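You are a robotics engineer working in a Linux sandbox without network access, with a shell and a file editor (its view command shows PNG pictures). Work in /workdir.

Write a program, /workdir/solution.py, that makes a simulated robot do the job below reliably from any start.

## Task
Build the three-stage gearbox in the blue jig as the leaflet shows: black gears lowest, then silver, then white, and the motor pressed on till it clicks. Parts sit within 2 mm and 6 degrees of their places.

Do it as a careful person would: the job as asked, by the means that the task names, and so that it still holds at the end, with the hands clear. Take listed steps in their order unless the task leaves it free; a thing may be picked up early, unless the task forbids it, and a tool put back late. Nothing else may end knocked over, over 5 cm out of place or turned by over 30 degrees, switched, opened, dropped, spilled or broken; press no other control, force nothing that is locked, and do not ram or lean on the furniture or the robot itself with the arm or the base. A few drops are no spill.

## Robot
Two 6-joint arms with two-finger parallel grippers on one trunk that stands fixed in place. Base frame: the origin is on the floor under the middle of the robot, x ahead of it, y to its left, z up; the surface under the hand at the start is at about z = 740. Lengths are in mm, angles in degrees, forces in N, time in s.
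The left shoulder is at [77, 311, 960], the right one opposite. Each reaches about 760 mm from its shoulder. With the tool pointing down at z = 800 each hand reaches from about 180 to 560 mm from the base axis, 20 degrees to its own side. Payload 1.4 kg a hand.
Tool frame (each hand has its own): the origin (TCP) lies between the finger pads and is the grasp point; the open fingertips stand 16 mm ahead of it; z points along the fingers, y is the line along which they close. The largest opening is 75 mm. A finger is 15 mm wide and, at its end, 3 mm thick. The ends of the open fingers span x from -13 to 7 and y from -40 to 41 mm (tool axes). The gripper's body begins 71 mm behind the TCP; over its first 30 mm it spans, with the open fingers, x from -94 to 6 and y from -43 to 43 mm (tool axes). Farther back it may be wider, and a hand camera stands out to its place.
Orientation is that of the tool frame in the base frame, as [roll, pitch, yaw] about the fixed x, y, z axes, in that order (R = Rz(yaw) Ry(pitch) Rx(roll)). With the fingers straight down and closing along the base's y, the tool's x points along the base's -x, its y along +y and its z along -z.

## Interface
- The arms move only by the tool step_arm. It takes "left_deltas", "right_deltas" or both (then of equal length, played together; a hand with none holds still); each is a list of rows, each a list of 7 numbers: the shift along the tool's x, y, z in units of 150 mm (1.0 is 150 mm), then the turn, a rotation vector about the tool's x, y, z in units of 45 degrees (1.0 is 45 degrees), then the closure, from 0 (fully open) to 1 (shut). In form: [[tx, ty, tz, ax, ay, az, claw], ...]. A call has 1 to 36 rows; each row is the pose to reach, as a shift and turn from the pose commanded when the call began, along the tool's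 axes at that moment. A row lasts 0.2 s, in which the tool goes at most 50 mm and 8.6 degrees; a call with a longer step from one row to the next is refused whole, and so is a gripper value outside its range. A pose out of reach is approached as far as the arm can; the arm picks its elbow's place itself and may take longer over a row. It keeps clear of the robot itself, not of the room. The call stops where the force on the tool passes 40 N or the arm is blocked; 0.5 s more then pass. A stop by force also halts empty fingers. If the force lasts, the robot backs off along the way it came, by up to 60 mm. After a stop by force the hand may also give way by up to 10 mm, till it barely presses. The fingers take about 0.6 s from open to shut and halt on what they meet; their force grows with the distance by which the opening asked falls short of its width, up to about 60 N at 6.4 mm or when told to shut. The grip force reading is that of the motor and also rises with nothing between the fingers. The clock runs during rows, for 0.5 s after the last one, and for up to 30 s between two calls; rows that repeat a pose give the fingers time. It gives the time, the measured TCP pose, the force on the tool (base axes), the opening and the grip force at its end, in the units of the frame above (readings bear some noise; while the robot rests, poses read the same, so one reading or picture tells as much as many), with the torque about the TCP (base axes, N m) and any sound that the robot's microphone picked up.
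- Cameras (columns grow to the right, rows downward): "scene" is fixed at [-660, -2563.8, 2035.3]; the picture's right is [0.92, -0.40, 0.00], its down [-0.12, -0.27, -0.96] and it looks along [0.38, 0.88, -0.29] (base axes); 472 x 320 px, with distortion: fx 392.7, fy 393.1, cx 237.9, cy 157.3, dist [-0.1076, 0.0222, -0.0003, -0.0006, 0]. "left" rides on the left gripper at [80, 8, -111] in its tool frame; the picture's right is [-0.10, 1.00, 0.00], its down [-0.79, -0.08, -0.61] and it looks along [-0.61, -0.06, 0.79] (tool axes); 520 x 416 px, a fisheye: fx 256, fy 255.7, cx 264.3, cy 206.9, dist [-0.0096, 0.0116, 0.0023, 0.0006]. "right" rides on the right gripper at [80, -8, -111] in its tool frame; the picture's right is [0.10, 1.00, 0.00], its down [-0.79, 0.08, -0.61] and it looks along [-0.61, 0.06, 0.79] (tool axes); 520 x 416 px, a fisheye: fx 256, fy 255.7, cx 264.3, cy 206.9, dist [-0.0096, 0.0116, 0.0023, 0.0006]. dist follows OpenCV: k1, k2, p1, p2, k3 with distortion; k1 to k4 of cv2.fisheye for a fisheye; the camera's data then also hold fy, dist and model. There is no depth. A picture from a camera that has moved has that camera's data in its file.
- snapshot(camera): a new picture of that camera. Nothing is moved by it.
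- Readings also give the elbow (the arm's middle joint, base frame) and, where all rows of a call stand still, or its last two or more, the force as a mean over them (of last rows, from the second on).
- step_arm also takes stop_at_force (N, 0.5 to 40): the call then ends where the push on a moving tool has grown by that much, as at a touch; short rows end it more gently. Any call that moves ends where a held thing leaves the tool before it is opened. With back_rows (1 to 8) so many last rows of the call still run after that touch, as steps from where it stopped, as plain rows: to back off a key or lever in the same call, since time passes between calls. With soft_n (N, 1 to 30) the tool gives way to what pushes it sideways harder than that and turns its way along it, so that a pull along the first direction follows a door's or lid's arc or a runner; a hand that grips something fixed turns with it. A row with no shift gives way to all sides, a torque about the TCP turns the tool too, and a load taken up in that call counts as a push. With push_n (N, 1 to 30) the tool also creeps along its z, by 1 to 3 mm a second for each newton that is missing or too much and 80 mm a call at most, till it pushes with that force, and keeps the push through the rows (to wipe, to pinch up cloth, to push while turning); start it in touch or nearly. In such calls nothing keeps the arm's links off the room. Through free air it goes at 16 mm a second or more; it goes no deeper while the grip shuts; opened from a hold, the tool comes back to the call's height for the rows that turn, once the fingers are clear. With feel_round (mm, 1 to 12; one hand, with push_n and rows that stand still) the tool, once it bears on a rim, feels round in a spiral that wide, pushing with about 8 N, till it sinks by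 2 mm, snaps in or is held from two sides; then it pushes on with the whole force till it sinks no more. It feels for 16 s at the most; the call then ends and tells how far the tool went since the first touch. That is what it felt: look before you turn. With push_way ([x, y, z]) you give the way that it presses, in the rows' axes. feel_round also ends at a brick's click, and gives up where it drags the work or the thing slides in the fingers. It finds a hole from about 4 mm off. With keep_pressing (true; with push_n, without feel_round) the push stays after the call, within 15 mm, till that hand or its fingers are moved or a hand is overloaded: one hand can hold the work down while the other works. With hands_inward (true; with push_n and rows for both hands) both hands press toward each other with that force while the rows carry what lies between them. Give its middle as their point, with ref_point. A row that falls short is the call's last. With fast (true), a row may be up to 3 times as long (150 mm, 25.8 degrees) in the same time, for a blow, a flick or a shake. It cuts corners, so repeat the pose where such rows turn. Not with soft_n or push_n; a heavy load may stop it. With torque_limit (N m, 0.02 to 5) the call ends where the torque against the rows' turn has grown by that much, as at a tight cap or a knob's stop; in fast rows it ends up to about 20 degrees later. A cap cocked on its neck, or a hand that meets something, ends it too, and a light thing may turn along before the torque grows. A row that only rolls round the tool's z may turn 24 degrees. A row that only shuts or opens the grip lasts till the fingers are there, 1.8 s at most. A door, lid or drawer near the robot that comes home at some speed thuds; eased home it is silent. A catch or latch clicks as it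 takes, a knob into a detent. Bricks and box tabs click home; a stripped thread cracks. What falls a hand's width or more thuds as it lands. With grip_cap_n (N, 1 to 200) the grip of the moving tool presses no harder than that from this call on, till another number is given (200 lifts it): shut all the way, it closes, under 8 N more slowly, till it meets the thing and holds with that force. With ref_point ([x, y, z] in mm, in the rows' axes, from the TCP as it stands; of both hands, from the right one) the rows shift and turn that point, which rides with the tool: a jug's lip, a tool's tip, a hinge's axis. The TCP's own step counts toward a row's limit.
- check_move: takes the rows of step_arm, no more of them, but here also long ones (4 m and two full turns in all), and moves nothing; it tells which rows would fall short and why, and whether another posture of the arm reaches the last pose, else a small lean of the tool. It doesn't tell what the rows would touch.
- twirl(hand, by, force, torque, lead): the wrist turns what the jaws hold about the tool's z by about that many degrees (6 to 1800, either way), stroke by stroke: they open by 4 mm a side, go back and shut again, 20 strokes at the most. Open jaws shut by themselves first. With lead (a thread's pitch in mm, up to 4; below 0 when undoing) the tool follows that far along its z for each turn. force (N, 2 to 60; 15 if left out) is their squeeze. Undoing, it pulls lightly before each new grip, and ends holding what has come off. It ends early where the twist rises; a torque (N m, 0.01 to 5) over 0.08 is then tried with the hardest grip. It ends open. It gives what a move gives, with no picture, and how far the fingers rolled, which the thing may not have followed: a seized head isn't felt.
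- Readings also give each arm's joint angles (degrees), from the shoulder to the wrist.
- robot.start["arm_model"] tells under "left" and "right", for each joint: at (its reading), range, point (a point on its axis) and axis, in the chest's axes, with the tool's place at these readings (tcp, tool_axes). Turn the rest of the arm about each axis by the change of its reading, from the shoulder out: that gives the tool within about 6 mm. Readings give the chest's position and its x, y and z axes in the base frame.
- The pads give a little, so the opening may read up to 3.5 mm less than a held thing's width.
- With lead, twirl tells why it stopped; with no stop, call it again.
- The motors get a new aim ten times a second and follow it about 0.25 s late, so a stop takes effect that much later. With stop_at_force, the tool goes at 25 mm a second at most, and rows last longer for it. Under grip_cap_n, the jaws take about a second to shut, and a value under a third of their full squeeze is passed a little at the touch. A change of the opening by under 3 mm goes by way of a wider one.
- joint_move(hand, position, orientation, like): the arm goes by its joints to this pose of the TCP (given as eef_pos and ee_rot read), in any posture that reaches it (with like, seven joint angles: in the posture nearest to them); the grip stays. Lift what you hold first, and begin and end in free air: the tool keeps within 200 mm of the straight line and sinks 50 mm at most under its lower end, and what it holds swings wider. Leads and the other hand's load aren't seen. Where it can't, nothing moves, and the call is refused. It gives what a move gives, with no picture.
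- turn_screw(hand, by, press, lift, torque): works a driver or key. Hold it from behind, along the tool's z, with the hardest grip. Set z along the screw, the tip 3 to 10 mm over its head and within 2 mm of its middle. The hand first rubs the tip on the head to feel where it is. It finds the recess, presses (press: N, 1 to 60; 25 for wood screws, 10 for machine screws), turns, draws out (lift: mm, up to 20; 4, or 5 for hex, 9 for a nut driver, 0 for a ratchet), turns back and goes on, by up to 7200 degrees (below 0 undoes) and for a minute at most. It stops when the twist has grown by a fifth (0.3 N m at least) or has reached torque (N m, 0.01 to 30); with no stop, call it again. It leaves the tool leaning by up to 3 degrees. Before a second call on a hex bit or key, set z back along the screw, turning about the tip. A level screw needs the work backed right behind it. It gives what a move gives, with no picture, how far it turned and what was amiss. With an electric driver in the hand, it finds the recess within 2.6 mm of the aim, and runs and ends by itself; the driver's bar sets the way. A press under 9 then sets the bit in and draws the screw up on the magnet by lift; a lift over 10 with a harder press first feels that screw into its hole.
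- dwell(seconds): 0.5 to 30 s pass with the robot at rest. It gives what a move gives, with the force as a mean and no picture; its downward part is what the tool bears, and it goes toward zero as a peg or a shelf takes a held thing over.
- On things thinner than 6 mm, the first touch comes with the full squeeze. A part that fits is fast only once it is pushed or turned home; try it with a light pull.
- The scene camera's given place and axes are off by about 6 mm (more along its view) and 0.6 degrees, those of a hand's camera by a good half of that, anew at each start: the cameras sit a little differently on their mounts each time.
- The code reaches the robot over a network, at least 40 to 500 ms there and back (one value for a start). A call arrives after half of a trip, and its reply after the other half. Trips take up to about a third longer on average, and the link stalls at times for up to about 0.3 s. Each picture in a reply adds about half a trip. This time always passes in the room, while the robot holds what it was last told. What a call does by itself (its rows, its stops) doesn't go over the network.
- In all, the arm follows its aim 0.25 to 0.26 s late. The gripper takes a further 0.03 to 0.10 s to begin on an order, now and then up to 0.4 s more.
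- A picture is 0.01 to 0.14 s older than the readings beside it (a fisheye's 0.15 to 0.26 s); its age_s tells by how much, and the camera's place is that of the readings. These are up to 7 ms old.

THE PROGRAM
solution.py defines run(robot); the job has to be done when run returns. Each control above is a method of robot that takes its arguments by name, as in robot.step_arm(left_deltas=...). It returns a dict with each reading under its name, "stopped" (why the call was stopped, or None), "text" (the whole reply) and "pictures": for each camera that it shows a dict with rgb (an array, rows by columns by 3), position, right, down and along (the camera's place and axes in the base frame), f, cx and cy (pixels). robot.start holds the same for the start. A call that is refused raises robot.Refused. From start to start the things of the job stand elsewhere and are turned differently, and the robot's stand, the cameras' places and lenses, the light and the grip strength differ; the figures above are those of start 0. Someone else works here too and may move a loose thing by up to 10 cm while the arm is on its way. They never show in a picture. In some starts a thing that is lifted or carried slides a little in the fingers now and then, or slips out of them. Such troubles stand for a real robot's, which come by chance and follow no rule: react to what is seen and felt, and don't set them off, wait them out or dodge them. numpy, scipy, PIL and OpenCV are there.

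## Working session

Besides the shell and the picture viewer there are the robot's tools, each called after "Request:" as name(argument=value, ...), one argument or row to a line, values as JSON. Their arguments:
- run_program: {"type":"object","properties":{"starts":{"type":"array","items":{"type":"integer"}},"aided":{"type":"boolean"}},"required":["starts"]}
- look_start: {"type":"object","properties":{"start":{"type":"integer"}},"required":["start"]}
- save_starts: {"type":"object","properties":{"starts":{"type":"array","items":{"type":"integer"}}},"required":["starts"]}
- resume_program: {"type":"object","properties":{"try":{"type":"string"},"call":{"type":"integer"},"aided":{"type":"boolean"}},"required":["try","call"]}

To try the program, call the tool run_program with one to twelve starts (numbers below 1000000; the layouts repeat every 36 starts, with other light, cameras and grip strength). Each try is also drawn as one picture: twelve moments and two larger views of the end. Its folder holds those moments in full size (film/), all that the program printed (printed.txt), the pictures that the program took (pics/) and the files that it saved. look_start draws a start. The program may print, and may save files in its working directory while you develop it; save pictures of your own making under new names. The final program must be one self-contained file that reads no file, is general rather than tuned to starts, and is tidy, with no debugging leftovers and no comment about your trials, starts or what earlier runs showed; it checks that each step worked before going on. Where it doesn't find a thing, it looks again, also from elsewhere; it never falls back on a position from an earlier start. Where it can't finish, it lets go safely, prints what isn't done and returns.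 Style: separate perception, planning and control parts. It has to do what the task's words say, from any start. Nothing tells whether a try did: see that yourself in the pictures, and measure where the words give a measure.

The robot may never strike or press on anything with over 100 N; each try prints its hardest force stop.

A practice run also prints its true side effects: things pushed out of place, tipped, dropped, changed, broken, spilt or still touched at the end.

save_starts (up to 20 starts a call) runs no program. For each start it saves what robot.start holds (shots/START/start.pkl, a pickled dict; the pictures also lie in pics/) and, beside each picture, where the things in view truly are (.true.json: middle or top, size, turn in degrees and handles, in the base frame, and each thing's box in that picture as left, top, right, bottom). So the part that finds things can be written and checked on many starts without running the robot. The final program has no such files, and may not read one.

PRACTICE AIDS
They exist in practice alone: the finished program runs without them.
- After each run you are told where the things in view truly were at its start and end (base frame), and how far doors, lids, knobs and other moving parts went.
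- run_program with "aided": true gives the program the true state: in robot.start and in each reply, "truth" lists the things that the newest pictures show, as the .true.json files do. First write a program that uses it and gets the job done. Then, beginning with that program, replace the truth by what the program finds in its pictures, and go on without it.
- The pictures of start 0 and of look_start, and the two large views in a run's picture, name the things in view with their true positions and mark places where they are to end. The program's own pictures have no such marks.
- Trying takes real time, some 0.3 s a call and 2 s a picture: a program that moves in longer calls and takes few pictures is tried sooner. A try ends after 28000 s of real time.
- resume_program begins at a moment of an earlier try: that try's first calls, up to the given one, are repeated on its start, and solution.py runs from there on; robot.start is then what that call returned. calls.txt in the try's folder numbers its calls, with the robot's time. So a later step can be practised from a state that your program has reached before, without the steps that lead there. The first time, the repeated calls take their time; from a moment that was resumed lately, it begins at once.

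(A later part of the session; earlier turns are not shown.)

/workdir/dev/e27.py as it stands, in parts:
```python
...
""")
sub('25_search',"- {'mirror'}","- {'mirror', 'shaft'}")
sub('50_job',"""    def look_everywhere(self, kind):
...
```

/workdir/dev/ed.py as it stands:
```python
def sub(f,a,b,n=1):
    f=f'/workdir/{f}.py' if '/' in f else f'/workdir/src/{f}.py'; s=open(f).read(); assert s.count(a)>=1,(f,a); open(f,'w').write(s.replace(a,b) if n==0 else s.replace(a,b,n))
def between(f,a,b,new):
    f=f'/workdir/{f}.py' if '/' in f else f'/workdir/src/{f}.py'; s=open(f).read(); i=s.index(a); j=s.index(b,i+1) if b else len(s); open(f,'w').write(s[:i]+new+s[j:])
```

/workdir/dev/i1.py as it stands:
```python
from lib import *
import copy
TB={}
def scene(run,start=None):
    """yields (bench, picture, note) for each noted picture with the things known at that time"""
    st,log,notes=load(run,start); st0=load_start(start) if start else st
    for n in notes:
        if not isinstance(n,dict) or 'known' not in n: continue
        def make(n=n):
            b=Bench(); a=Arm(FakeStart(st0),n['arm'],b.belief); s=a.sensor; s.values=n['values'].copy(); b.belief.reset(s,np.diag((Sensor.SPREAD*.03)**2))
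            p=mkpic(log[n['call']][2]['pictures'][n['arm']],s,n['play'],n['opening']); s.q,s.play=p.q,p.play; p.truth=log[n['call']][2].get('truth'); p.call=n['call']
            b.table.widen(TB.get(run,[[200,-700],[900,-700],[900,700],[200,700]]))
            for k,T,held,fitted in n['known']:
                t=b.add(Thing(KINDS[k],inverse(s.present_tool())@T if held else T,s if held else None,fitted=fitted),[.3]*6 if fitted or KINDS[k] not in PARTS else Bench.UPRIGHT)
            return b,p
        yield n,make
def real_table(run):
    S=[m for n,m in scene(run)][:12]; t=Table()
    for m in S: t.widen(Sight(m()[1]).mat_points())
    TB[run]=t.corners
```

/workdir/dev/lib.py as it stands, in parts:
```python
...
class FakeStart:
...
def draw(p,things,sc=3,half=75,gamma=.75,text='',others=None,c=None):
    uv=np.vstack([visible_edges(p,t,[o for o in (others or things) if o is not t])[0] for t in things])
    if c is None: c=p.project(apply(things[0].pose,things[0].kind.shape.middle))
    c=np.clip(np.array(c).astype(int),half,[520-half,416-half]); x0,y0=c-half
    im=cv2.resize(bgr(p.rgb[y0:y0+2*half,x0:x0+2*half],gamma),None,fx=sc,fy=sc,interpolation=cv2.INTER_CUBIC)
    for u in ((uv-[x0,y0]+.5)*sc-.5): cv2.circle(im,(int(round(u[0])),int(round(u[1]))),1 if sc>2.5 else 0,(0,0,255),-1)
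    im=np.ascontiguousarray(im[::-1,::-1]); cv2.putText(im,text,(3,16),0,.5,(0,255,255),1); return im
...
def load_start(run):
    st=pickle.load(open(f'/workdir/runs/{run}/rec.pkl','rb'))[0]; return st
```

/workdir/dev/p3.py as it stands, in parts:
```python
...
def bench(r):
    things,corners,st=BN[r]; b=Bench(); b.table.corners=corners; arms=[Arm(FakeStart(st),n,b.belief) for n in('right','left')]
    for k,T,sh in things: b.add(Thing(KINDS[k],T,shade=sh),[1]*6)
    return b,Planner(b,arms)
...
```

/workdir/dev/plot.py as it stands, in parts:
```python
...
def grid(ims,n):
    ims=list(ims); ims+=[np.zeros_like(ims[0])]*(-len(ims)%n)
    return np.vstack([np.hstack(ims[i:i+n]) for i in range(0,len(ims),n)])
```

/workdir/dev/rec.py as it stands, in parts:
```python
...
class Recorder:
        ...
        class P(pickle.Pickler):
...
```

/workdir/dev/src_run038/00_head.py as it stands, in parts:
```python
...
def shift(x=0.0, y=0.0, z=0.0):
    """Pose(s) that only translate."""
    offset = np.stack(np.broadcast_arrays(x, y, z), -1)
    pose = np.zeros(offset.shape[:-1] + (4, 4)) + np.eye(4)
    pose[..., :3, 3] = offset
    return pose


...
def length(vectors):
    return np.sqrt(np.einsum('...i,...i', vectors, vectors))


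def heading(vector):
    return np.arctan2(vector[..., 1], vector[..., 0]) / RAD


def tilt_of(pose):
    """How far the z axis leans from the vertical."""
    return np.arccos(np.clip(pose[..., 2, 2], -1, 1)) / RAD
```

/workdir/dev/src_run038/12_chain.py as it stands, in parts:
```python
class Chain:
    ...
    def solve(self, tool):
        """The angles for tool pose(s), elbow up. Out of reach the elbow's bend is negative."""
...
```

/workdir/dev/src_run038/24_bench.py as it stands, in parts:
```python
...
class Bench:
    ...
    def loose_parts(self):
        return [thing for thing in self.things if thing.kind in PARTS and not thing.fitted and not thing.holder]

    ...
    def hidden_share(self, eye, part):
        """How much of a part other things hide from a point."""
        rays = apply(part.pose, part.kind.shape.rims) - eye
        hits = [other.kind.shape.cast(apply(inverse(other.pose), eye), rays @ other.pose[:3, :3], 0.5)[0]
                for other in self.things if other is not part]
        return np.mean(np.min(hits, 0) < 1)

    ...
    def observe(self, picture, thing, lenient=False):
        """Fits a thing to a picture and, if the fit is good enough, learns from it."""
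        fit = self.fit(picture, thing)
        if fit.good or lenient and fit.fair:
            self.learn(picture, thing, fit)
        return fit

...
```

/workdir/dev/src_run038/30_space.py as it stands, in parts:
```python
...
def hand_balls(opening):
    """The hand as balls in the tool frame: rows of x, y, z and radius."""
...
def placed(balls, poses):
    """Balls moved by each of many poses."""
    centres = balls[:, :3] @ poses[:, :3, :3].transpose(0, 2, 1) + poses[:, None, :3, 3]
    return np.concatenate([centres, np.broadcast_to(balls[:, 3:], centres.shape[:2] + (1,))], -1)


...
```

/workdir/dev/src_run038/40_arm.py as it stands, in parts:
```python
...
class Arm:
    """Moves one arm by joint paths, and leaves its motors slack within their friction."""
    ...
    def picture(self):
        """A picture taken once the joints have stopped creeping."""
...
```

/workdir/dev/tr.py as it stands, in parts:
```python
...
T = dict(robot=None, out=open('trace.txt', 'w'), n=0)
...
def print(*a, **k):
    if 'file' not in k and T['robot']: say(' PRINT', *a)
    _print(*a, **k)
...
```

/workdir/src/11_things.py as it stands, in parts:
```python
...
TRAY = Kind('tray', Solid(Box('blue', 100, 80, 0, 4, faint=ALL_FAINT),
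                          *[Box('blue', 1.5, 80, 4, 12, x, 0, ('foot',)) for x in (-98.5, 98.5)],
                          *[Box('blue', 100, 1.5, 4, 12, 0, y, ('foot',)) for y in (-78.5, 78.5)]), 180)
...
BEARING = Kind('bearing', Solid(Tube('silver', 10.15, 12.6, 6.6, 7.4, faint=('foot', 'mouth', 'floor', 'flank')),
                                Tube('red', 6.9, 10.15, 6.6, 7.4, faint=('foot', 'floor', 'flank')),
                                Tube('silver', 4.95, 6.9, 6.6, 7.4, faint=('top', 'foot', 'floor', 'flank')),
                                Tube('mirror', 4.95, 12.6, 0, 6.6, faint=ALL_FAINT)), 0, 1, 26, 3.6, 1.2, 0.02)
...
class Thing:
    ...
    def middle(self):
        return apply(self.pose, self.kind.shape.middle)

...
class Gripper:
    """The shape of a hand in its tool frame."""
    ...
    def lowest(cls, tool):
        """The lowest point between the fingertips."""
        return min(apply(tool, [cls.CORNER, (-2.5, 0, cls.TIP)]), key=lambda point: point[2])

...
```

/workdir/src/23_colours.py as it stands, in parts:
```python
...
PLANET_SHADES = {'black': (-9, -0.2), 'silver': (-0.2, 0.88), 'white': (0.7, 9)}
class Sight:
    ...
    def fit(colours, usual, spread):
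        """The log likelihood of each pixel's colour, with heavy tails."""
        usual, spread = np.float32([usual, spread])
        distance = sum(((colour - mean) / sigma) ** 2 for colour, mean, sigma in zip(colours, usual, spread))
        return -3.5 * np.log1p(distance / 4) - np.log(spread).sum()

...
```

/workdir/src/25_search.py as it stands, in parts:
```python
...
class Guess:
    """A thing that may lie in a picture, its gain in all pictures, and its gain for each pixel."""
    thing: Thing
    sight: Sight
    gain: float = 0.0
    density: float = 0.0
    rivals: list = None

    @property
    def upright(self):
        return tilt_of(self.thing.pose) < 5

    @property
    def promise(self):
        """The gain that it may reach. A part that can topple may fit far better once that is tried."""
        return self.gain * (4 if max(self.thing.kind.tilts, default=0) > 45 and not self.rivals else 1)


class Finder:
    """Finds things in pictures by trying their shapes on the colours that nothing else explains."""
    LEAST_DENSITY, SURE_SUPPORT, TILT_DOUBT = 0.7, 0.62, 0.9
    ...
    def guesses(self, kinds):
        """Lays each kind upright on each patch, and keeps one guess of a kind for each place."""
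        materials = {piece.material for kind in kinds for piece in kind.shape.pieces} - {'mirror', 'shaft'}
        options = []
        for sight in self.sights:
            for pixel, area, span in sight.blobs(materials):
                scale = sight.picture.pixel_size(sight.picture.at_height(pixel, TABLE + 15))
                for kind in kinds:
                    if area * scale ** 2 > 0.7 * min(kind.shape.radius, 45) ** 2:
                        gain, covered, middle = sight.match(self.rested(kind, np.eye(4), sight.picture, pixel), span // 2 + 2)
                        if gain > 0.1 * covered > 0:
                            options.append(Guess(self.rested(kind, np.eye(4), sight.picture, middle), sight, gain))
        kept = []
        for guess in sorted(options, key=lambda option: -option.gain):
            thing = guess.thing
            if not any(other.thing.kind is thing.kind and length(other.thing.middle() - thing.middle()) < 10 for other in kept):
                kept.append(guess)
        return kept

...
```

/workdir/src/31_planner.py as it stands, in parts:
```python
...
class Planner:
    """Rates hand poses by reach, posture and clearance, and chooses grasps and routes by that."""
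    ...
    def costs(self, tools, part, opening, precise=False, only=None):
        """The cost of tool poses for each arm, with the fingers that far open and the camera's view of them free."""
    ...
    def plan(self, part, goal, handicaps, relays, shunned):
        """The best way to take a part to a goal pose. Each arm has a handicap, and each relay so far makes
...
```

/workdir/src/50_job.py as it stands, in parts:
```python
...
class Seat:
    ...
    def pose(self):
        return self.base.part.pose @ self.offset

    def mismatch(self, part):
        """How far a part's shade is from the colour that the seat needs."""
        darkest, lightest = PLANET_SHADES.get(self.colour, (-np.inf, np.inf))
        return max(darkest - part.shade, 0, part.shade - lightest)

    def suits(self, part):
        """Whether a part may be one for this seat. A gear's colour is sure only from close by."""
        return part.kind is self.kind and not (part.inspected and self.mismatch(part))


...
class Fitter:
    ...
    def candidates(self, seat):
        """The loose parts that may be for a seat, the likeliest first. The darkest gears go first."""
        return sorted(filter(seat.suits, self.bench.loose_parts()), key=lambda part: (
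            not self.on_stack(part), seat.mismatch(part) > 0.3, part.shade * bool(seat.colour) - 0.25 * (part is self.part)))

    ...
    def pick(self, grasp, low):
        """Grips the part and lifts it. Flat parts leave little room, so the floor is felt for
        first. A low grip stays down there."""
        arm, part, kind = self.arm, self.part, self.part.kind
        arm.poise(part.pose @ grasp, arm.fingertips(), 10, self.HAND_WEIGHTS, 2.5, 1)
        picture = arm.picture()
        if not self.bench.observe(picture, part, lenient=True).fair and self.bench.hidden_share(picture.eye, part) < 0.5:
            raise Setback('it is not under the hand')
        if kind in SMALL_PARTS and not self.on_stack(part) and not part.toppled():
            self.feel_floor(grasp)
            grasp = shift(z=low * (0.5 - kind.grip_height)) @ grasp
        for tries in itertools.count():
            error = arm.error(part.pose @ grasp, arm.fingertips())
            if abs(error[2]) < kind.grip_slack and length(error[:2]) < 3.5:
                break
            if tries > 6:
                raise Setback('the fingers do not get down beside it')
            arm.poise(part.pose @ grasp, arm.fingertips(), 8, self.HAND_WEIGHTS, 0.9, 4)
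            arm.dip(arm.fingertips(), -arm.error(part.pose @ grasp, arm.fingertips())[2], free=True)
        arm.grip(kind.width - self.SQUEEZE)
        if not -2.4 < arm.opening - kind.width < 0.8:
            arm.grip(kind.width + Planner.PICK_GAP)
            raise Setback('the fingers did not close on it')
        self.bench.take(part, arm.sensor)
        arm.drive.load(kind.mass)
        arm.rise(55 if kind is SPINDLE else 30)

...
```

```bash
cd /workdir/dev; cat > e28.py <<'E'
from ed import *
sub('25_search',"""    density: float = 0.0
    rivals: list = None
""","""    glimpse: float = 0.0
    density: float = 0.0
    rivals: list = None
""")
sub('25_search',"""    \"\"\"A thing that may lie in a picture, its gain in all pictures, and its gain for each pixel.\"\"\"""","""    \"\"\"A thing that may lie in a picture, its gain in all pictures and in that one, and its gain for each pixel.\"\"\"""")
sub('25_search',"""        return self.gain * (4 if max(self.thing.kind.tilts, default=0) > 45 and not self.rivals else 1)
""","""        may_topple = max(self.thing.kind.tilts, default=0) > 45 and not self.rivals
        return 4 * max(self.gain, self.glimpse) if may_topple else self.gain
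""")
sub('25_search',"sight.picture, middle), sight, gain))\n        kept","sight.picture, middle), sight, gain, gain))\n        kept")
sub('50_job',"""        if not self.bench.observe(picture, part, lenient=True).fair and self.bench.hidden_share(picture.eye, part) < 0.5:
""","""        fit = self.bench.observe(picture, part, lenient=True)
        if not fit.fair and self.bench.hidden_share(picture.eye, part) < 0.5:
            part.inspected = fit.support > 0.28
""")
sub('50_job',"""    def mismatch(self, part):
        \"\"\"How far a part's shade is from the colour that the seat needs.\"\"\"
        darkest, lightest = PLANET_SHADES.get(self.colour, (-np.inf, np.inf))
        return max(darkest - part.shade, 0, part.shade - lightest)

    def suits(self, part):
        \"\"\"Whether a part may be one for this seat. A gear's colour is sure only from close by.\"\"\"
        return part.kind is self.kind and not (part.inspected and self.mismatch(part))
""","""    @property
    def shades(self):
        return PLANET_SHADES.get(self.colour, (-np.inf, np.inf))

    def seems_wrong(self, part):
        \"\"\"Whether a part's shade is not the colour that the seat needs. It is sure only from close by.\"\"\"
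        return abs(np.clip(part.shade, *self.shades) - part.shade) > 0.3 * (not part.inspected)

    def suits(self, part):
        \"\"\"Whether a part may be one for this seat. With the darker gears fitted, one that seems too dark lies in a shadow.\"\"\"
        return part.kind is self.kind and not (part.inspected and part.shade > self.shades[1])
""")
sub('50_job',"seat.mismatch(part) > 0.3,","seat.seems_wrong(part),")
E
python3 e28.py; grep -n mismatch ../src/*.py tr.py; (python3 i11.py $(cd ../runs; ls -d 038_start* 035_start*) > /tmp/n38.txt 2>&1 &) ; grep "plan \|GONE\|SURVEY\|PRINT\|== \|see \|held\|take\|STOP\|floor\|grip" ../runs/038_start241/trace.txt | cut -c1-200 | sed -n '/STEP 2/,$p' | head -100
```

```text
 107 == STEP 2 bearing clock 200 cpu 14 []
 107   plan bearing 0.00 [ 771.7 -244.6  740. ] yaw 0.0 tilt 0.0 right pitch 53 cost 20.3 RELAY [ 460. -160.  740.] yaw 0.0 tilt 0.0 
 111      see inspect bearing 0.80/3  [ 767.  -246.1  739.9] yaw -0.0 tilt 0.0 TRUE ba [763.0, -249.0] z740 yaw -170 tilt 0
 111   plan bearing 0.20 [ 767.  -246.1  739.9] yaw -0.0 tilt 0.0 right pitch 53 cost 20.2 RELAY [ 460. -160.  740.] yaw 10.0 tilt 0.0 
 115      see pick bearing 0.69/14  [ 767.9 -246.6  739.8] yaw -0.0 tilt 0.0 TRUE ba [763.0, -249.0] z740 yaw -170 tilt 0
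 120     floor -3.2
 121     grip 19.5 -> 18.8 [ 756.89 -249.2   753.38]
 122     grip 40.0 -> 40.0 [ 757.14 -249.04  753.55]
 122  PRINT The bearing is tried again: the fingers did not close on it.
 122  RECOVER {'regrip': False} False
 123     grip 40.0 -> 40.0 [ 756.65 -249.46  752.49]
 127   plan bearing 0.06 [ 804.2 -241.2  740. ] yaw 0.0 tilt 0.0 right pitch 57 cost 111.0  RAKE
 130      see inspect bearing 0.98/1  [ 815.6 -238.5  740. ] yaw -0.0 tilt 0.0 TRUE ba [805.0, -242.0] z740 yaw -168 tilt 0
 130   plan bearing 0.21 [ 815.6 -238.5  740. ] yaw -0.0 tilt 0.0 right pitch 66 cost 114.1  RAKE
 132     grip 0.0 -> 0.1 [ 817.94 -244.62  802.4 ]
 137     grip 75.0 -> 74.7 [ 777.2  -247.25  802.67]
 141   plan bearing 0.00 [ 809.3 -241.8  740. ] yaw 0.0 tilt 0.0 right pitch 63 cost 112.1  RAKE
 145      see inspect bearing 0.39/11 BAD [ 896.1 -268.2  740. ] yaw 0.0 tilt 0.0 TRUE ba [805.0, -242.0] z740 yaw -168 tilt 0
 151   GONE bearing [ 809.29 -241.8   743.7 ] TRUE ba [805.0, -242.0] z740 yaw -168 tilt 0
 151  SURVEY
 189   plan bearing 0.00 [ 807.9 -244.5  740. ] yaw 0.0 tilt 0.0 right pitch 63 cost 111.6  RAKE
 193      see inspect bearing 0.92/1  [ 816.5 -240.8  739.9] yaw -0.0 tilt 0.0 TRUE ba [805.0, -242.0] z740 yaw -168 tilt 0
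 193   plan bearing 0.04 [ 816.5 -240.8  739.9] yaw -0.0 tilt 0.0 right pitch 66 cost 114.8  RAKE
 194     grip 0.0 -> 0.2 [ 809.3  -248.1   798.74]
 199     grip 75.0 -> 74.8 [ 776.37 -248.14  796.53]
 203   plan bearing 0.01 [ 810.7 -241.9  740. ] yaw 0.0 tilt 0.0 right pitch 63 cost 112.7  RAKE
 207      see inspect bearing 0.94/3  [ 815.6 -236.2  739.9] yaw -0.0 tilt 0.0 TRUE ba [805.0, -242.0] z740 yaw -168 tilt 0
 207   plan bearing 0.10 [ 815.6 -236.2  739.9] yaw -0.0 tilt 0.0 right pitch 66 cost 114.4  RAKE
 208     grip 0.0 -> 0.0 [ 813.22 -247.21  806.17]
 213     grip 75.0 -> 75.0 [ 777.32 -244.67  802.59]
 217   plan bearing 0.01 [ 814.5 -242.2  740. ] yaw 0.0 tilt 0.0 right pitch 66 cost 113.7  RAKE
 221      see inspect bearing 0.38/13 BAD [ 886.7 -253.9  740. ] yaw 0.0 tilt 0.0 TRUE ba [805.0, -242.0] z740 yaw -168 tilt 0
 228   GONE bearing [ 814.46 -242.19  743.7 ] TRUE ba [805.0, -242.0] z740 yaw -168 tilt 0
 228  SURVEY
 269   plan bearing 0.25 [ 805.9 -239.8  740. ] yaw 0.0 tilt 0.0 right pitch 63 cost 111.6  RAKE
 273      see inspect bearing 0.97/2  [ 816.4 -240.2  739.9] yaw 0.0 tilt 0.0 TRUE ba [805.0, -242.0] z740 yaw -168 tilt 0
 273   plan bearing 0.11 [ 816.4 -240.2  739.9] yaw 0.0 tilt 0.0 right pitch 66 cost 115.0  RAKE
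 274     grip 0.0 -> 0.0 [ 809.87 -243.97  804.67]
 280     grip 75.0 -> 74.8 [ 777.75 -247.2   800.14]
 284   plan bearing 0.00 [ 811.3 -241.6  740. ] yaw 0.0 tilt 0.0 right pitch 63 cost 113.4  RAKE
 289      see inspect bearing 0.95/2  [ 817.9 -235.5  739.9] yaw -0.0 tilt 0.0 TRUE ba [805.0, -242.0] z740 yaw -168 tilt 0
 289   plan bearing 0.17 [ 817.9 -235.5  739.9] yaw -0.0 tilt 0.0 right pitch 66 cost 117.4  RAKE
 291     grip 0.0 -> 0.1 [ 819.15 -241.23  793.11]
 292   STOP [ 0.42 87.82 20.65 -3.75 -5.83 62.08] 
 292  PRINT The bearing is tried again: stopped in row 7 (right hand): the force on the tool passed its limit at 40 N (the readings are from after the stop); the commanded pose is now the measured one
 292  RECOVER {'regrip': False} False
 293     grip 0.0 -> 0.1 [ 821.57 -236.81  776.8 ]
 295   STOP [ 1.   76.5  19.13 30.04 -2.43 57.4 ] an, tilt: [-9.8, 59.2]
 295  PRINT A view is left out: stopped in row 6 (right hand): the force on the tool passed its limit at 40 N (the readings are from after the stop); the commanded pose is now the measured one.
 299   plan bearing 0.00 [ 809.5 -239.7  740. ] yaw 0.0 tilt 0.0 right pitch 63 cost 112.6  RAKE
 300   STOP [-0.28 82.59 22.44  9.56 -4.29 59.7 ] an, tilt: [-9.8, 59.2]
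 300  PRINT The bearing is tried again: stopped in row 8 (right hand): the force on the tool passed its limit at 40 N (the readings are from after the stop); the commanded pose is now the measured one
 300  RECOVER {'regrip': False} False
 301     grip 40.0 -> 39.8 [ 802.62 -251.64  778.31]
 303   STOP [ 0.58 71.53 18.93 44.43 -3.96 52.3 ] an, tilt: [-9.8, 59.2]
 303  PRINT A view is left out: stopped in row 7 (right hand): the force on the tool passed its limit at 40 N (the readings are from after the stop); the commanded pose is now the measured one.
 307  SURVEY
 347   plan bearing 0.00 [ 806.1 -240.7  740. ] yaw 0.0 tilt 0.0 right pitch 63 cost 111.7  RAKE
 351      see inspect bearing 0.95/1  [ 817.  -240.9  739.9] yaw 0.0 tilt 0.0 TRUE ba [804.0, -242.0] z740 yaw -168 tilt 0
 351   plan bearing 0.17 [ 817.  -240.9  739.9] yaw 0.0 tilt 0.0 right pitch 66 cost 115.9  RAKE
 352     grip 0.0 -> 0.0 [ 809.01 -244.59  800.1 ]
 353   STOP [-0.13 89.72 19.22 -2.75 -5.38 63.29] an, tilt: [-9.8, 59.2]
 353  PRINT The bearing is tried again: stopped in row 10 (right hand): the force on the tool passed its limit at 40 N (the readings are from after the stop); the commanded pose is now the measured on
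 353  RECOVER {'regrip': False} False
 354     grip 0.0 -> 0.0 [ 819.65 -244.13  761.23]
 359   plan bearing 0.00 [ 809.1 -240.3  740. ] yaw 0.0 tilt 0.0 right pitch 63 cost 112.4  RAKE
 363      see inspect bearing 0.96/1  [ 814.4 -236.2  739.9] yaw 0.0 tilt 0.0 TRUE ba [804.0, -242.0] z740 yaw -168 tilt 0
 363   plan bearing 0.14 [ 814.4 -236.2  739.9] yaw 0.0 tilt 0.0 right pitch 66 cost 114.3  RAKE
 365     grip 0.0 -> 0.0 [ 811.91 -246.54  794.71]
 374     grip 75.0 -> 75.1 [ 768.47 -260.78  787.51]
 375   STOP [ 13.98  67.86  18.54  73.89   6.41 -47.23] an, tilt: [-9.8, 59.2]
 375  PRINT A view is left out: stopped in row 28 (right hand): the force on the tool passed its limit at 40 N (the readings are from after the stop); the commanded pose is now the measured one.
 378   plan bearing 0.01 [ 807.4 -240.8  740. ] yaw 0.0 tilt 0.0 right pitch 63 cost 111.9  RAKE
 382      see inspect bearing 0.44/9 BAD [ 903.8 -280.2  740. ] yaw 0.0 tilt 0.0 TRUE ba [804.0, -242.0] z740 yaw -168 tilt 0
 388   GONE bearing [ 807.38 -240.83  743.7 ] TRUE ba [804.0, -242.0] z740 yaw -168 tilt 0
 388  SURVEY
 427   plan bearing 0.09 [ 810.5 -243.8  740. ] yaw 0.0 tilt 0.0 right pitch 63 cost 113.0  RAKE
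 432      see inspect bearing 0.31/8 BAD [ 899.7 -265.   740. ] yaw 0.0 tilt 0.0 TRUE ba [804.0, -242.0] z740 yaw -168 tilt 0
 438   GONE bearing [ 810.45 -243.75  743.7 ] TRUE ba [804.0, -242.0] z740 yaw -168 tilt 0
 438  SURVEY
 478   plan bearing -0.30 [645.7   5.  740. ] yaw 0.0 tilt 0.0 right pitch 47 cost 9.9 RELAY [ 460. -160.  740.] yaw -40.0 tilt 0.0 
 491   GONE bearing [645.7    4.99 743.7 ] TRUE ba [804.0, -242.0] z740 yaw -168 tilt 0
 491  PRINT The bearing is tried again: it is not to be found.
 491  RECOVER {'regrip': False} False
 491  SURVEY
 531   plan bearing 0.18 [ 802.4 -238.3  740. ] yaw 0.0 tilt 0.0 right pitch 57 cost 110.7  RAKE
 535      see inspect bearing 0.97/0  [ 817.9 -238.   740. ] yaw -0.0 tilt 0.0 TRUE ba [804.0, -242.0] z740 yaw -168 tilt 0
 535   plan bearing 0.14 [ 817.9 -238.   740. ] yaw -0.0 tilt 0.0 right pitch 66 cost 117.6  RAKE
 537     grip 0.0 -> 0.0 [ 822.49 -244.2   804.86]
 538   STOP [ 0.27 87.98 20.44  3.37 -3.92 60.59] an, tilt: [-9.8, 59.2]
 538  PRINT The bearing is tried again: stopped in row 5 (right hand): the force on the tool passed its limit at 40 N (the readings are from after the stop); the commanded pose is now the measured one
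 538  RECOVER {'regrip': False} False
 539     grip 0.0 -> 0.0 [ 808.05 -245.18  749.36]
 544   plan bearing 0.00 [ 808.5 -240.3  740. ] yaw 0.0 tilt 0.0 right pitch 63 cost 112.3  RAKE
 545   STOP [ 0.02 79.82 28.44  3.86 -3.9  60.61] an, tilt: [-9.8, 59.2]
 545  PRINT The bearing is tried again: stopped in row 29 (right hand): the force on the tool passed its limit at 40 N (the readings are from after the stop); the commanded pose is now the measured on
 545  RECOVER {'regrip': False} False
 546     grip 40.0 -> 40.0 [ 802.73 -247.72  786.16]
 554  SURVEY
 592   plan bearing 0.00 [ 807.1 -244.8  740. ] yaw 0.0 tilt 0.0 right pitch 63 cost 111.7  RAKE
```

```bash
cd /workdir/dev; cat > p9.py <<'E'
from i1 import *
run='038_start241'
for n,make in scene(run):
    if n['call']+1==115:
        b,p=make(); st=load_start(run); arms=[Arm(FakeStart(st),k,b.belief) for k in('right','left')]; arms[n['arm']=='left'].sensor=p.sensor; P=Planner(b,arms)
        t=[t for t in b.loose_parts() if t.kind is BEARING][0]; jig=b.things[0]; print([(o.kind.name,o.middle().round(),round(heading(o.pose[:3,0]))) for o in b.things if length(o.middle()-t.middle())<260])
        for sh in ((),('far',)):
            pl=P.plan(t,jig.pose@shift(0,0,51),np.zeros(2),0,sh); T=t.pose@pl.grasp; balls=placed(hand_balls(0 if pl.stroke is not None else 40),T[None])
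            print(t.middle(),sh,'%.1f'%pl.cost,pl.arm.name,pl.stroke,'pitch %.0f'%(180-tilt_of(T)),Gripper.lowest(T),pl.arm.chain.solve(T),'cam',(T@p.sensor.mount)[:3,3])
        pick=P.costs(t.pose@P.grasps[BEARING],t,40); print(pick[0].min(1))
        ims=[draw(p,[t]+[o for o in b.things if o.kind is TRAY],2,150,1)]
cv2.imwrite('/workdir/view/a.png',grid(ims,1))
E
python3 p9.py; sed -n '/^ 111 /,/^ 123 /p' ../runs/038_start241/trace.txt | cut -c1-150; cat ../src/30_space.py | sed -n 1,50p; grep -h -A6 "plan bearing.*RAKE" ../runs/03[45]_start*/trace.txt | grep "plan\|PRINT" | cut -c1-130 | head -30
```

```text
[('tray', array([ 588., -263.,  746.]), 90), ('planet', array([661., -99., 745.]), 0), ('planet', array([ 667., -123.,  745.]), 0), ('bearing', array([ 767., -246.,  744.]), 0)]
[ 766.97 -246.08  743.61] () 20.1 right None pitch 53 [ 764.02 -246.6   743.51] [ 3.23 85.77 13.81 27.63 -5.4  -4.08] cam [ 621.09 -280.11  760.38]
[ 766.97 -246.08  743.61] ('far',) 102.6 right [-44.87  -3.42   0.  ] pitch 54 [ 781.57 -245.93  747.31] [  4.27  92.4  -22.16  33.6   -0.08  -0.05] cam [ 635.76 -265.28  761.59]
[     inf      inf      inf      inf      inf      inf      inf      inf      inf      inf    98.41    12.48     9.78  2419.64 17772.85 50179.71]
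 111      see inspect bearing 0.80/3  [ 767.  -246.1  739.9] yaw -0.0 tilt 0.0 TRUE ba [763.0, -249.0] z740 yaw -170 tilt 0
 111   plan bearing 0.20 [ 767.  -246.1  739.9] yaw -0.0 tilt 0.0 right pitch 53 cost 20.2 RELAY [ 460. -160.  740.] yaw 10.0 tilt 0.0 
 113      settle 1.99 in 1 [ 7.01  1.85 15.68 -0.04 -1.72 -0.03] [-2.72  1.38 -5.95 -0.42  1.33 -0.24]
 115      see pick bearing 0.69/14  [ 767.9 -246.6  739.8] yaw -0.0 tilt 0.0 TRUE ba [763.0, -249.0] z740 yaw -170 tilt 0
 117      settle 0.61 in 1 [-0.9   1.54 -2.06  0.05  0.35  0.17] [-1.17 -0.28 -2.36 -0.28  0.29 -0.29]
 118     dip 16.3 -> 13.1 [ 756.14 -248.23  753.78] lack 0.19
 119     dip 7.0 -> 3.2 [ 755.65 -248.64  750.57] lack 0.19
 120     dip 7.0 -> -0.1 [ 755.86 -249.29  750.67] lack 0.19
 120     floor -3.2
 121     grip 19.5 -> 18.8 [ 756.89 -249.2   753.38]
 122     grip 40.0 -> 40.0 [ 757.14 -249.04  753.55]
 122  PRINT The bearing is tried again: the fingers did not close on it.
 122  RECOVER {'regrip': False} False
 123     grip 40.0 -> 40.0 [ 756.65 -249.46  752.49]


# ================================================================ planning

SIGHT_LINE = np.linspace((70, 0, -92, 4), (22, 0, 0, 8), 8)


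@functools.lru_cache(None)
def hand_balls(opening):
    """The hand as balls in the tool frame: rows of x, y, z and radius."""
    balls = []
    for z in (15.5, 12.5, 9, 5, 0, -6, -13, -21, -30, -40):
        far, thick = max(-3 - 1.2 * (Gripper.TIP - z), -66), 3 + 0.42 * (Gripper.TIP - z)
        radius = min(0.5 + 0.15 * (Gripper.TIP - z), thick / 2)
        for x in np.linspace(far + radius, 7 - radius, int((7 - far) / (2.5 + 1.3 * radius)) + 2):
            for y in {radius, thick - radius}:
                balls += [(x, side * (opening / 2 + y), z, radius) for side in (-1, 1)]
    half = max(45, opening / 2 + 42)
    balls += [(x, y, z, 14) for x in (-85, -60, -35, -8) for y in np.linspace(14 - half, half - 14, 6) for z in (-54, -80)]
    balls += [(-44, 0, z, 42) for z in (-110, -140, -170)]
    return np.array(balls + [(82, y, -115, 16) for y in (-8, 8)] + [(x, 0, -125, 14) for x in (15, 40, 60)])


def sweep_balls(width, opening):
    """The room that the fingertips pass through as they close on a part."""
    ways = np.arange(width / 2 + 1.5, opening / 2, 2.5)
    return np.reshape([(1.5, y, z, 1.5) for y in (*ways, *-ways) for z in (14.5, 11, 7.5)], (-1, 4))


def arm_balls(chain, q):
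    """The links from the shoulder to the wrist as balls in the base frame, for many postures."""
    frames = chain.frames(q)
    joints = [f[..., :3, 3] for f in frames[1:5]]
    centres = [a + (b - a) * t for a, b in zip(joints, joints[1:]) for t in (0, .25, .5, .75)] + [joints[-1]]
    centres = np.stack(centres, -2)
    return np.concatenate([centres, np.full(centres.shape[:-1] + (1,), 48.0)], -1)


def placed(balls, poses):
    """Balls moved by each of many poses."""
    centres = balls[:, :3] @ poses[:, :3, :3].transpose(0, 2, 1) + poses[:, None, :3, 3]
    return np.concatenate([centres, np.broadcast_to(balls[:, 3:], centres.shape[:2] + (1,))], -1)


def clearance(balls, things, limit=30.0):
    """The least distance of each set of balls from the table and the things, up to a limit."""
    flat = balls.reshape(-1, 4)
    gap = np.minimum(flat[:, 2] - flat[:, 3] - TABLE, limit)
    low, high = flat[:, :3].min(0) - flat[:, 3].max() - limit, flat[:, :3].max(0) + flat[:, 3].max() + limit
    for thing in things:
 167   plan bearing 0.07 [ 768.5 -246.3  740. ] yaw 0.0 tilt 0.0 right pitch 54 cost 102.8  RAKE
 170   plan bearing 0.00 [ 770.1 -245.5  739.9] yaw -0.0 tilt 0.0 right pitch 54 cost 103.0  RAKE
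 180   plan bearing 0.00 [ 766.7 -246.6  740. ] yaw 0.0 tilt 0.0 right pitch 53 cost 26.7 RELAY [ 460. -160.  740.] yaw 10.0 tilt 
 236   plan bearing 0.08 [ 787.  -241.7  740. ] yaw 0.0 tilt 0.0 right pitch 57 cost 107.3  RAKE
 240   plan bearing 0.03 [ 789.6 -238.7  740. ] yaw 0.0 tilt 0.0 right pitch 57 cost 107.9  RAKE
 249   plan bearing 0.17 [ 785.  -242.5  740. ] yaw 0.0 tilt 0.0 right pitch 53 cost 94.4 RELAY [ 460. -160.  740.] yaw 0.0 tilt 0
 254   plan bearing -0.32 [ 793.3 -241.9  740.2] yaw 0.1 tilt 0.0 right pitch 60 cost 108.3  RAKE
 268   plan bearing 0.07 [ 790.9 -241.   740. ] yaw 0.0 tilt 0.0 right pitch 60 cost 108.0  RAKE
 269  PRINT The bearing is tried again: stopped in row 19 (right hand): the force on the tool passed its limit at 40 N (the readin
 328   plan bearing 0.14 [ 790.4 -241.7  740. ] yaw 0.0 tilt 0.0 right pitch 60 cost 108.0  RAKE
 332   plan bearing 0.00 [ 792.6 -242.7  739.9] yaw 0.0 tilt 0.0 right pitch 60 cost 108.3  RAKE
 343   plan bearing 0.10 [ 780.3 -242.8  740. ] yaw 0.0 tilt 0.0 right pitch 53 cost 50.9 RELAY [ 460. -160.  740.] yaw 0.0 tilt 0
 347   plan bearing 0.03 [ 797.8 -240.5  740. ] yaw 0.0 tilt 0.0 right pitch 60 cost 109.5  RAKE
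 358   plan bearing 0.05 [ 779.7 -242.9  740. ] yaw 0.0 tilt 0.0 right pitch 53 cost 48.0 RELAY [ 460. -160.  740.] yaw 0.0 tilt 0
 362   plan bearing 0.00 [ 789.  -241.1  740. ] yaw -0.0 tilt 0.0 right pitch 57 cost 107.9  RAKE
 373   plan bearing 0.01 [ 768.5 -242.1  740. ] yaw 0.0 tilt 0.0 right pitch 53 cost 35.5 RELAY [ 460. -160.  740.] yaw 0.0 tilt 0
 402   plan bearing 0.07 [ 788.  -235.4  740. ] yaw 0.0 tilt 0.0 right pitch 57 cost 107.7  RAKE
 403  PRINT The bearing is tried again: stopped in row 15 (right hand): the force on the tool passed its limit at 40 N (the readin
 452   plan bearing 0.18 [ 785.6 -231.3  740. ] yaw 0.0 tilt 0.0 right pitch 57 cost 107.3  RAKE
 456   plan bearing 0.01 [ 788.6 -235.5  740. ] yaw -0.0 tilt 0.0 right pitch 57 cost 107.9  RAKE
 468   plan bearing 0.02 [ 774.2 -235.3  740. ] yaw 0.0 tilt 0.0 right pitch 53 cost 42.7 RELAY [ 460. -160.  740.] yaw 0.0 tilt 0
 472   plan bearing 0.00 [ 783.8 -232.8  740. ] yaw -0.0 tilt 0.0 right pitch 57 cost 106.4  RAKE
 483   plan bearing 0.08 [ 769.5 -235.5  740. ] yaw 0.0 tilt 0.0 right pitch 53 cost 39.7 RELAY [ 460. -160.  740.] yaw 0.0 tilt 0
 486   plan bearing 0.00 [ 780.4 -233.   740. ] yaw 0.0 tilt 0.0 right pitch 57 cost 105.3  RAKE
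 498   plan bearing 0.00 [ 761.2 -235.   740. ] yaw 0.0 tilt 0.0 right pitch 50 cost 35.8 RELAY [ 460. -160.  740.] yaw 0.0 tilt 0
```

View /workdir/view/a.png

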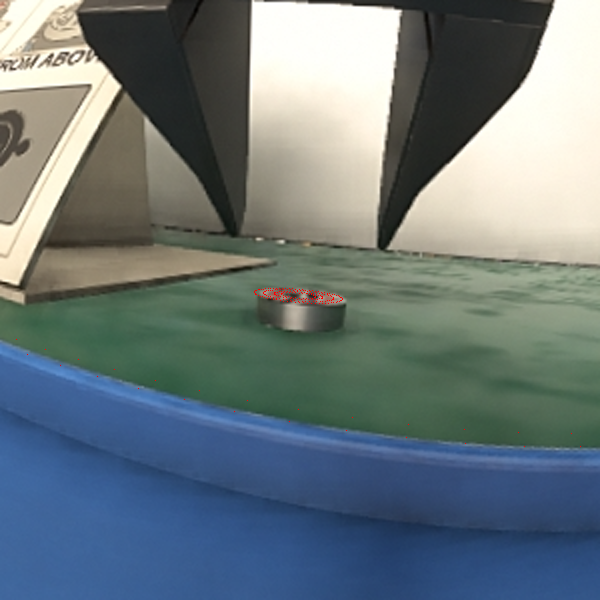

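```bash
cd /workdir/dev; sed -n 50,80p ../src/30_space.py; sed -n 110,262p ../src/40_arm.py; cat /tmp/n38.txt; grep -h -B12 "take bearing\|did not close" ../runs/03[3458]_start*/trace.txt | grep "plan bearing.*pitch \(4[0-9]\|5\)\|take bearing\|did not close" | grep -A1 "plan" | cut -c1-110 | head -40
```

```text
    for thing in things:
        shape, pose = thing.kind.shape, thing.pose
        rims = apply(pose, shape.rims)
        if (rims.max(0) > low).all() and (rims.min(0) < high).all():
            outside = np.maximum(rims.min(0) - flat[:, :3], flat[:, :3] - rims.max(0))
            near = np.maximum(np.maximum(outside[:, 0], outside[:, 1]), outside[:, 2]) - flat[:, 3] < gap
            gap[near] = np.minimum(gap[near], shape.distance(apply(inverse(pose), flat[near, :3])) - flat[near, 3])
    return gap.reshape(balls.shape[:-1]).min(-1)


def stand_clearance(tools):
    """The hand's distance from the robot's stand. The robot itself reckons with wide open fingers."""
    balls = placed(hand_balls(Gripper.WIDEST), tools)
    return (STAND.shape.distance(balls[..., :3]) - balls[..., 3]).min(-1)


def hand_pose(chain, azimuth, radius, z, pitch, roll=0.0):
    """A tool pose in the arm's own polar terms; pitch leans the fingers outward."""
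    return shift(*chain.base[:2]) @ turn('z', azimuth) @ shift(radius, 0, z) @ turn('y', 180 - pitch) @ turn('z', -roll)


def grasp_pose(angle, pitch, lowest):
    """The tool's pose in a part's frame: closing level across its axis, the fingertips reaching
    down to lowest. At the flattest pitch that the table allows they stay short, for more reach."""
    pitch = np.asarray(pitch, float)
    beside = np.interp(pitch, (0, 50, 53, 62, 90), (4.5, 0, 3, -1, -3.6))
    raised = 10 * np.sin(np.maximum(-pitch, 0) * RAD)
    return turn('z', angle) @ shift(-beside, 0, lowest + raised) @ turn('y', 180 - pitch) @ shift(*-Gripper.CORNER)
            before = self.tool()
            self.read(self.call('dwell', seconds=0.5))
            if length((self.tool() - before)[:3, 3]) < 0.8:
                break
        return Picture(self.call('snapshot', camera=self.name)['pictures'][self.name], self.sensor, self.opening)

    def rows_needed(self, start, end):
        poses = self.chain.tool(np.linspace(start, end, 5))
        steps = np.array([difference(b, a) for a, b in zip(poses, poses[1:])])
        return 4 * max(length(steps[:, :3]).max() / self.ROW_SHIFT, length(steps[:, 3:]).max() / self.ROW_TURN)

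    def send(self, commands, direction=np.zeros(6)):
        """Plays joint commands, one a row, with more rows between those that lie far apart."""
        rows = [self.drive.command]
        for command in commands:
            count = max(1, int(np.ceil(self.rows_needed(rows[-1], command))))
            rows += list(np.linspace(rows[-1], command, count + 1)[1:])
        closure = float(np.clip(1 - self.asked_opening / Gripper.WIDEST, 0, 1))
        for first in range(1, len(rows), self.MOST_ROWS):
            part = np.array(rows[first:first + self.MOST_ROWS])
            poses = inverse(self.chain.tool(self.drive.command)) @ self.chain.tool(part)
            deltas = [[*map(float, difference(p, np.eye(4)) / np.repeat([150, 45], 3)), closure] for p in poses]
            reply = self.call('step_arm', **{self.name + '_deltas': deltas})
            self.drive.command = part[-1]
            self.read(reply, direction)
            if reply['stopped'] or 'out of reach' in reply['text']:
                self.drive.lose_track(self.q)
                if reply['stopped'] or np.ptp(rows, 0).any():
                    raise Setback(reply['stopped'] or 'a move fell short')

    def follow(self, path, rest=1, free=True):
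        """Goes through joint angles, one set a row. Moves in free air teach the drive."""
        commands, previous = [], self.q
        direction, travel = np.zeros(6), np.zeros(6)
        for q in path:
            travel = np.where((q - previous) * travel < 0, 0, travel) + q - previous
            direction = np.where(abs(travel) > 0.1, np.sign(travel), direction)
            if not commands:
                commands.append(self.drive.aim(self.q, direction))
            commands.append(self.drive.aim(q, direction))
            previous = q
        if abs(path[-1] - self.q).max() > 10:
            self.pulse_start[:] = self.PULSE_START
        lead = direction * self.drive.friction
        direction = direction * (abs(travel) > 0.8)
        self.send(commands + commands[-1:] * rest + [commands[-1] - lead], direction)
        if free and direction.any():
            self.drive.learn(self.q, direction, lead)

    def move(self, *waypoints, speed=0.9, **options):
        """Goes through joint waypoints, gently at the start and at the end."""
        points = np.array([self.q, *waypoints])
        marks = np.cumsum([0] + [self.rows_needed(a, b) + 1e-6 for a, b in zip(points, points[1:])])
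        ramp = 3
        count = max(2, int(np.ceil(marks[-1] / speed + ramp - 1)))
        pace = np.minimum(np.minimum(np.arange(count) + 1, count - np.arange(count) - .5), ramp)
        progress = np.cumsum(pace) / pace.sum() * marks[-1]
        self.follow(np.array([np.interp(progress, marks, joint) for joint in points.T]).T, **options)

    def aim(self, tool):
        """The motor angles for a true pose of the tool, approached from here."""
        travel = self.sensor.solve(tool, self.play) - self.q
        return self.sensor.solve(tool, np.where(abs(travel) > 0.15, np.sign(travel), self.play))

    def glide(self, goal, speed=0.5, **options):
        """Takes the tool to a pose along a straight line."""
        tool = self.tool()
        twist = difference(goal, tool)
        count = int(length(twist[:3]) / 15) + 1
        self.move(*[self.aim(nudged(tool, twist * (k + 1) / count)) for k in range(count)], speed=speed, **options)

    def error(self, goal, point):
        """The twist about a point that would take the tool to a pose."""
        tool = self.tool()
        return carried(point - tool[:3, 3]) @ difference(goal, tool)

    def best_step(self, error, jacobian):
        """The step of those joints whose gain is worth their scatter."""
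        scatter = (self.PULSE_SCATTER * length(jacobian.T)) ** 2
        options = [(error @ error, np.zeros(6))]
        for moving in map(np.array, list(itertools.product((False, True), repeat=6))[1:]):
            step = np.zeros(6)
            step[moving] = np.linalg.lstsq(jacobian[:, moving], error, rcond=None)[0]
            options.append((length(error - jacobian @ step) ** 2 + scatter @ (moving * (1 + step ** 2)), step))
        return min(options, key=lambda option: option[0])[1]

    def settle(self, goal, point, weights, tolerance, tries=7):
        """Brings the tool close to a pose by short pulses, which break a joint loose for a small
        step. The weights turn a twist about the point into a distance; returns what is left."""
        for _ in range(tries):
            error = weights @ self.error(goal, point)
            step = self.best_step(error, weights @ self.chain.jacobian(self.q, point))
            if length(error) < tolerance or not step.any():
                break
            way = np.sign(step)
            wanted = self.q + step + abs(way) * (way - self.play) * Sensor.HALF_PLAY
            if abs(step).max() > 1.2:
                self.move(wanted, speed=0.1)
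                continue
            entry = (way > 0).astype(int), np.arange(6)
            pulse = self.drive.aim(self.q) + way * self.pulse_start[entry] + step / self.PULSE_GAIN
            self.send([pulse, pulse, self.drive.aim(wanted)])
            self.pulse_start[entry] += way * np.clip(wanted - self.q, -0.35, 0.35)
        return length(weights @ self.error(goal, point))

    def poise(self, goal, point, height, weights, tolerance, tries):
        """Brings a point in the hand onto the arc along which the shoulder alone would lower the
        tool to a pose, about that height above it. Returns how far off the arc it stays."""
        goal, arc = self.within_reach(goal, self.LEAST_BEND), self.chain.jacobian(self.q, point)[:, 1]
        arc = arc / arc[2]
        start = nudged(goal, carried(goal[:3, 3] - point) @ arc * height)
        if length(self.error(start, point)[:3]) > 5:
            point = apply(start @ inverse(self.tool()), point)
            self.glide(start, 0.15)
        across = np.eye(6) - np.outer(arc * (1, 1, 0, 1, 1, 1), np.eye(6)[2])
        return self.settle(start, point, np.diag(weights) @ across, tolerance, tries)

    def dip(self, point, depth, free=False):
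        """Lowers a point in the hand by the shoulder alone. Friction holds the other joints, so
        the path is known far better than that of a move of all of them."""
        wanted = self.q + np.eye(6)[1] * depth / -self.chain.jacobian(self.q, point)[2, 1]
        step = wanted - self.q + np.eye(6)[1] * self.dip_lack
        self.follow([self.q + step * share for share in (.3, .6, .85, 1)], free=False)
        if free:
            self.dip_lack = np.clip(self.dip_lack + np.clip(0.3 * (wanted - self.q)[1], -0.15, 0.15), -0.1, 0.6)

    def press(self, point, force):
        """Presses a point in the hand straight down with a force, and lets off again."""
        torque = -force * self.chain.jacobian(self.q, point)[2] / RAD / 1000
        start = self.drive.aim(self.q, np.eye(6)[1])
        lead = torque / Drive.STIFFNESS / RAD
        self.send([start + lead * share for share in (.3, .6, .85, 1, 1, 1)])
        self.send([self.drive.aim(self.q)])

    def within_reach(self, tool, bend, back=0):
        """A tool pose, drawn back toward the shoulder at least as far as keeps a bend in the elbow."""
        outward = turn('z', heading(tool[:3, 3] - self.chain.base))[:2, 0]
        poses = shift(*-np.outer(outward, back + np.arange(150))) @ tool
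        bends = self.chain.solve(inverse(self.sensor.foot()) @ poses)[:, 2]
        return poses[np.argmax(bends >= min(bend, bends.max()))]

    def raised(self, tool, height, back=0):
        return self.within_reach(shift(z=height) @ tool, self.EASY_BEND, back)

    def rise(self, height, speed=0.25):
        self.glide(self.raised(self.tool(), height), speed)

    def fingertips(self):
        return Gripper.lowest(self.tool())

    def grip(self, opening):
        self.asked_opening = float(np.clip(opening, 0, Gripper.WIDEST))
        self.send([self.drive.command] * 2)
035_start24 16 18 [] [array([ 239., -272.])]
035_start25 16 18 [] [array([ 399., -260.])]
035_start26 16 18 [] [array([ 464., -650.])]
035_start27 17 17 ['gear cover [217.0, 325.0, 759.0] t0: d999', 'ball bearing [229.0, -360.0, 744.0] t0: d35', 'silver planet gear [189.0, -388.0, 745.0] t0: d45'] [array([ 248., -195.])]
035_start28 16 18 [] [array([ 561., -135.])]
035_start30 16 18 [] [array([ 309., -346.])]
035_start29 16 18 [] [array([ 709., -477.])]
035_start31 16 18 [] [array([ 370., -298.])]
 395  PRINT The black planet 3 is tried again: the fingers did not close on it.
 828  PRINT The white planet 2 is tried again: the fingers did not close on it.
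 130     take bearing tips 3.8
--
 573  PRINT The white planet 2 is tried again: the fingers did not close on it.
 140     take bearing tips 3.7
 583  PRINT The silver planet 3 is tried again: the fingers did not close on it.
 149     take bearing tips 2.6
--
 148   plan bearing 0.02 [ 765.2 -246.4  739.9] yaw -0.0 tilt 0.0 right pitch 50 cost 21.1 RELAY [ 460. -160. 
 162  PRINT The bearing is tried again: the fingers did not close on it.
 183   plan bearing 0.00 [ 762.8 -245.9  740. ] yaw 0.0 tilt 0.0 right pitch 50 cost 22.3 RELAY [ 460. -160.  
 202  PRINT The bearing is tried again: the fingers did not close on it.
--
 376   plan bearing 0.00 [ 778.  -239.6  740. ] yaw 0.0 tilt 0.0 right pitch 53 cost 44.5 RELAY [ 460. -160.  
 397  PRINT The bearing is tried again: the fingers did not close on it.
--
 122   plan bearing 0.03 [ 651.8 -532.8  739.9] yaw -0.0 tilt 0.0 right pitch 42 cost 6.7 RELAY [ 460. -240.  
 134     take bearing tips 4.3
--
 744  PRINT The silver planet 3 is tried again: the fingers did not close on it.
1126  PRINT The silver planet 3 is tried again: the fingers did not close on it.
 183     take bearing tips 3.2
--
 107   plan bearing 0.00 [ 771.7 -244.6  740. ] yaw 0.0 tilt 0.0 right pitch 53 cost 20.3 RELAY [ 460. -160.  
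 111   plan bearing 0.20 [ 767.  -246.1  739.9] yaw -0.0 tilt 0.0 right pitch 53 cost 20.2 RELAY [ 460. -160. 
 122  PRINT The bearing is tried again: the fingers did not close on it.
```

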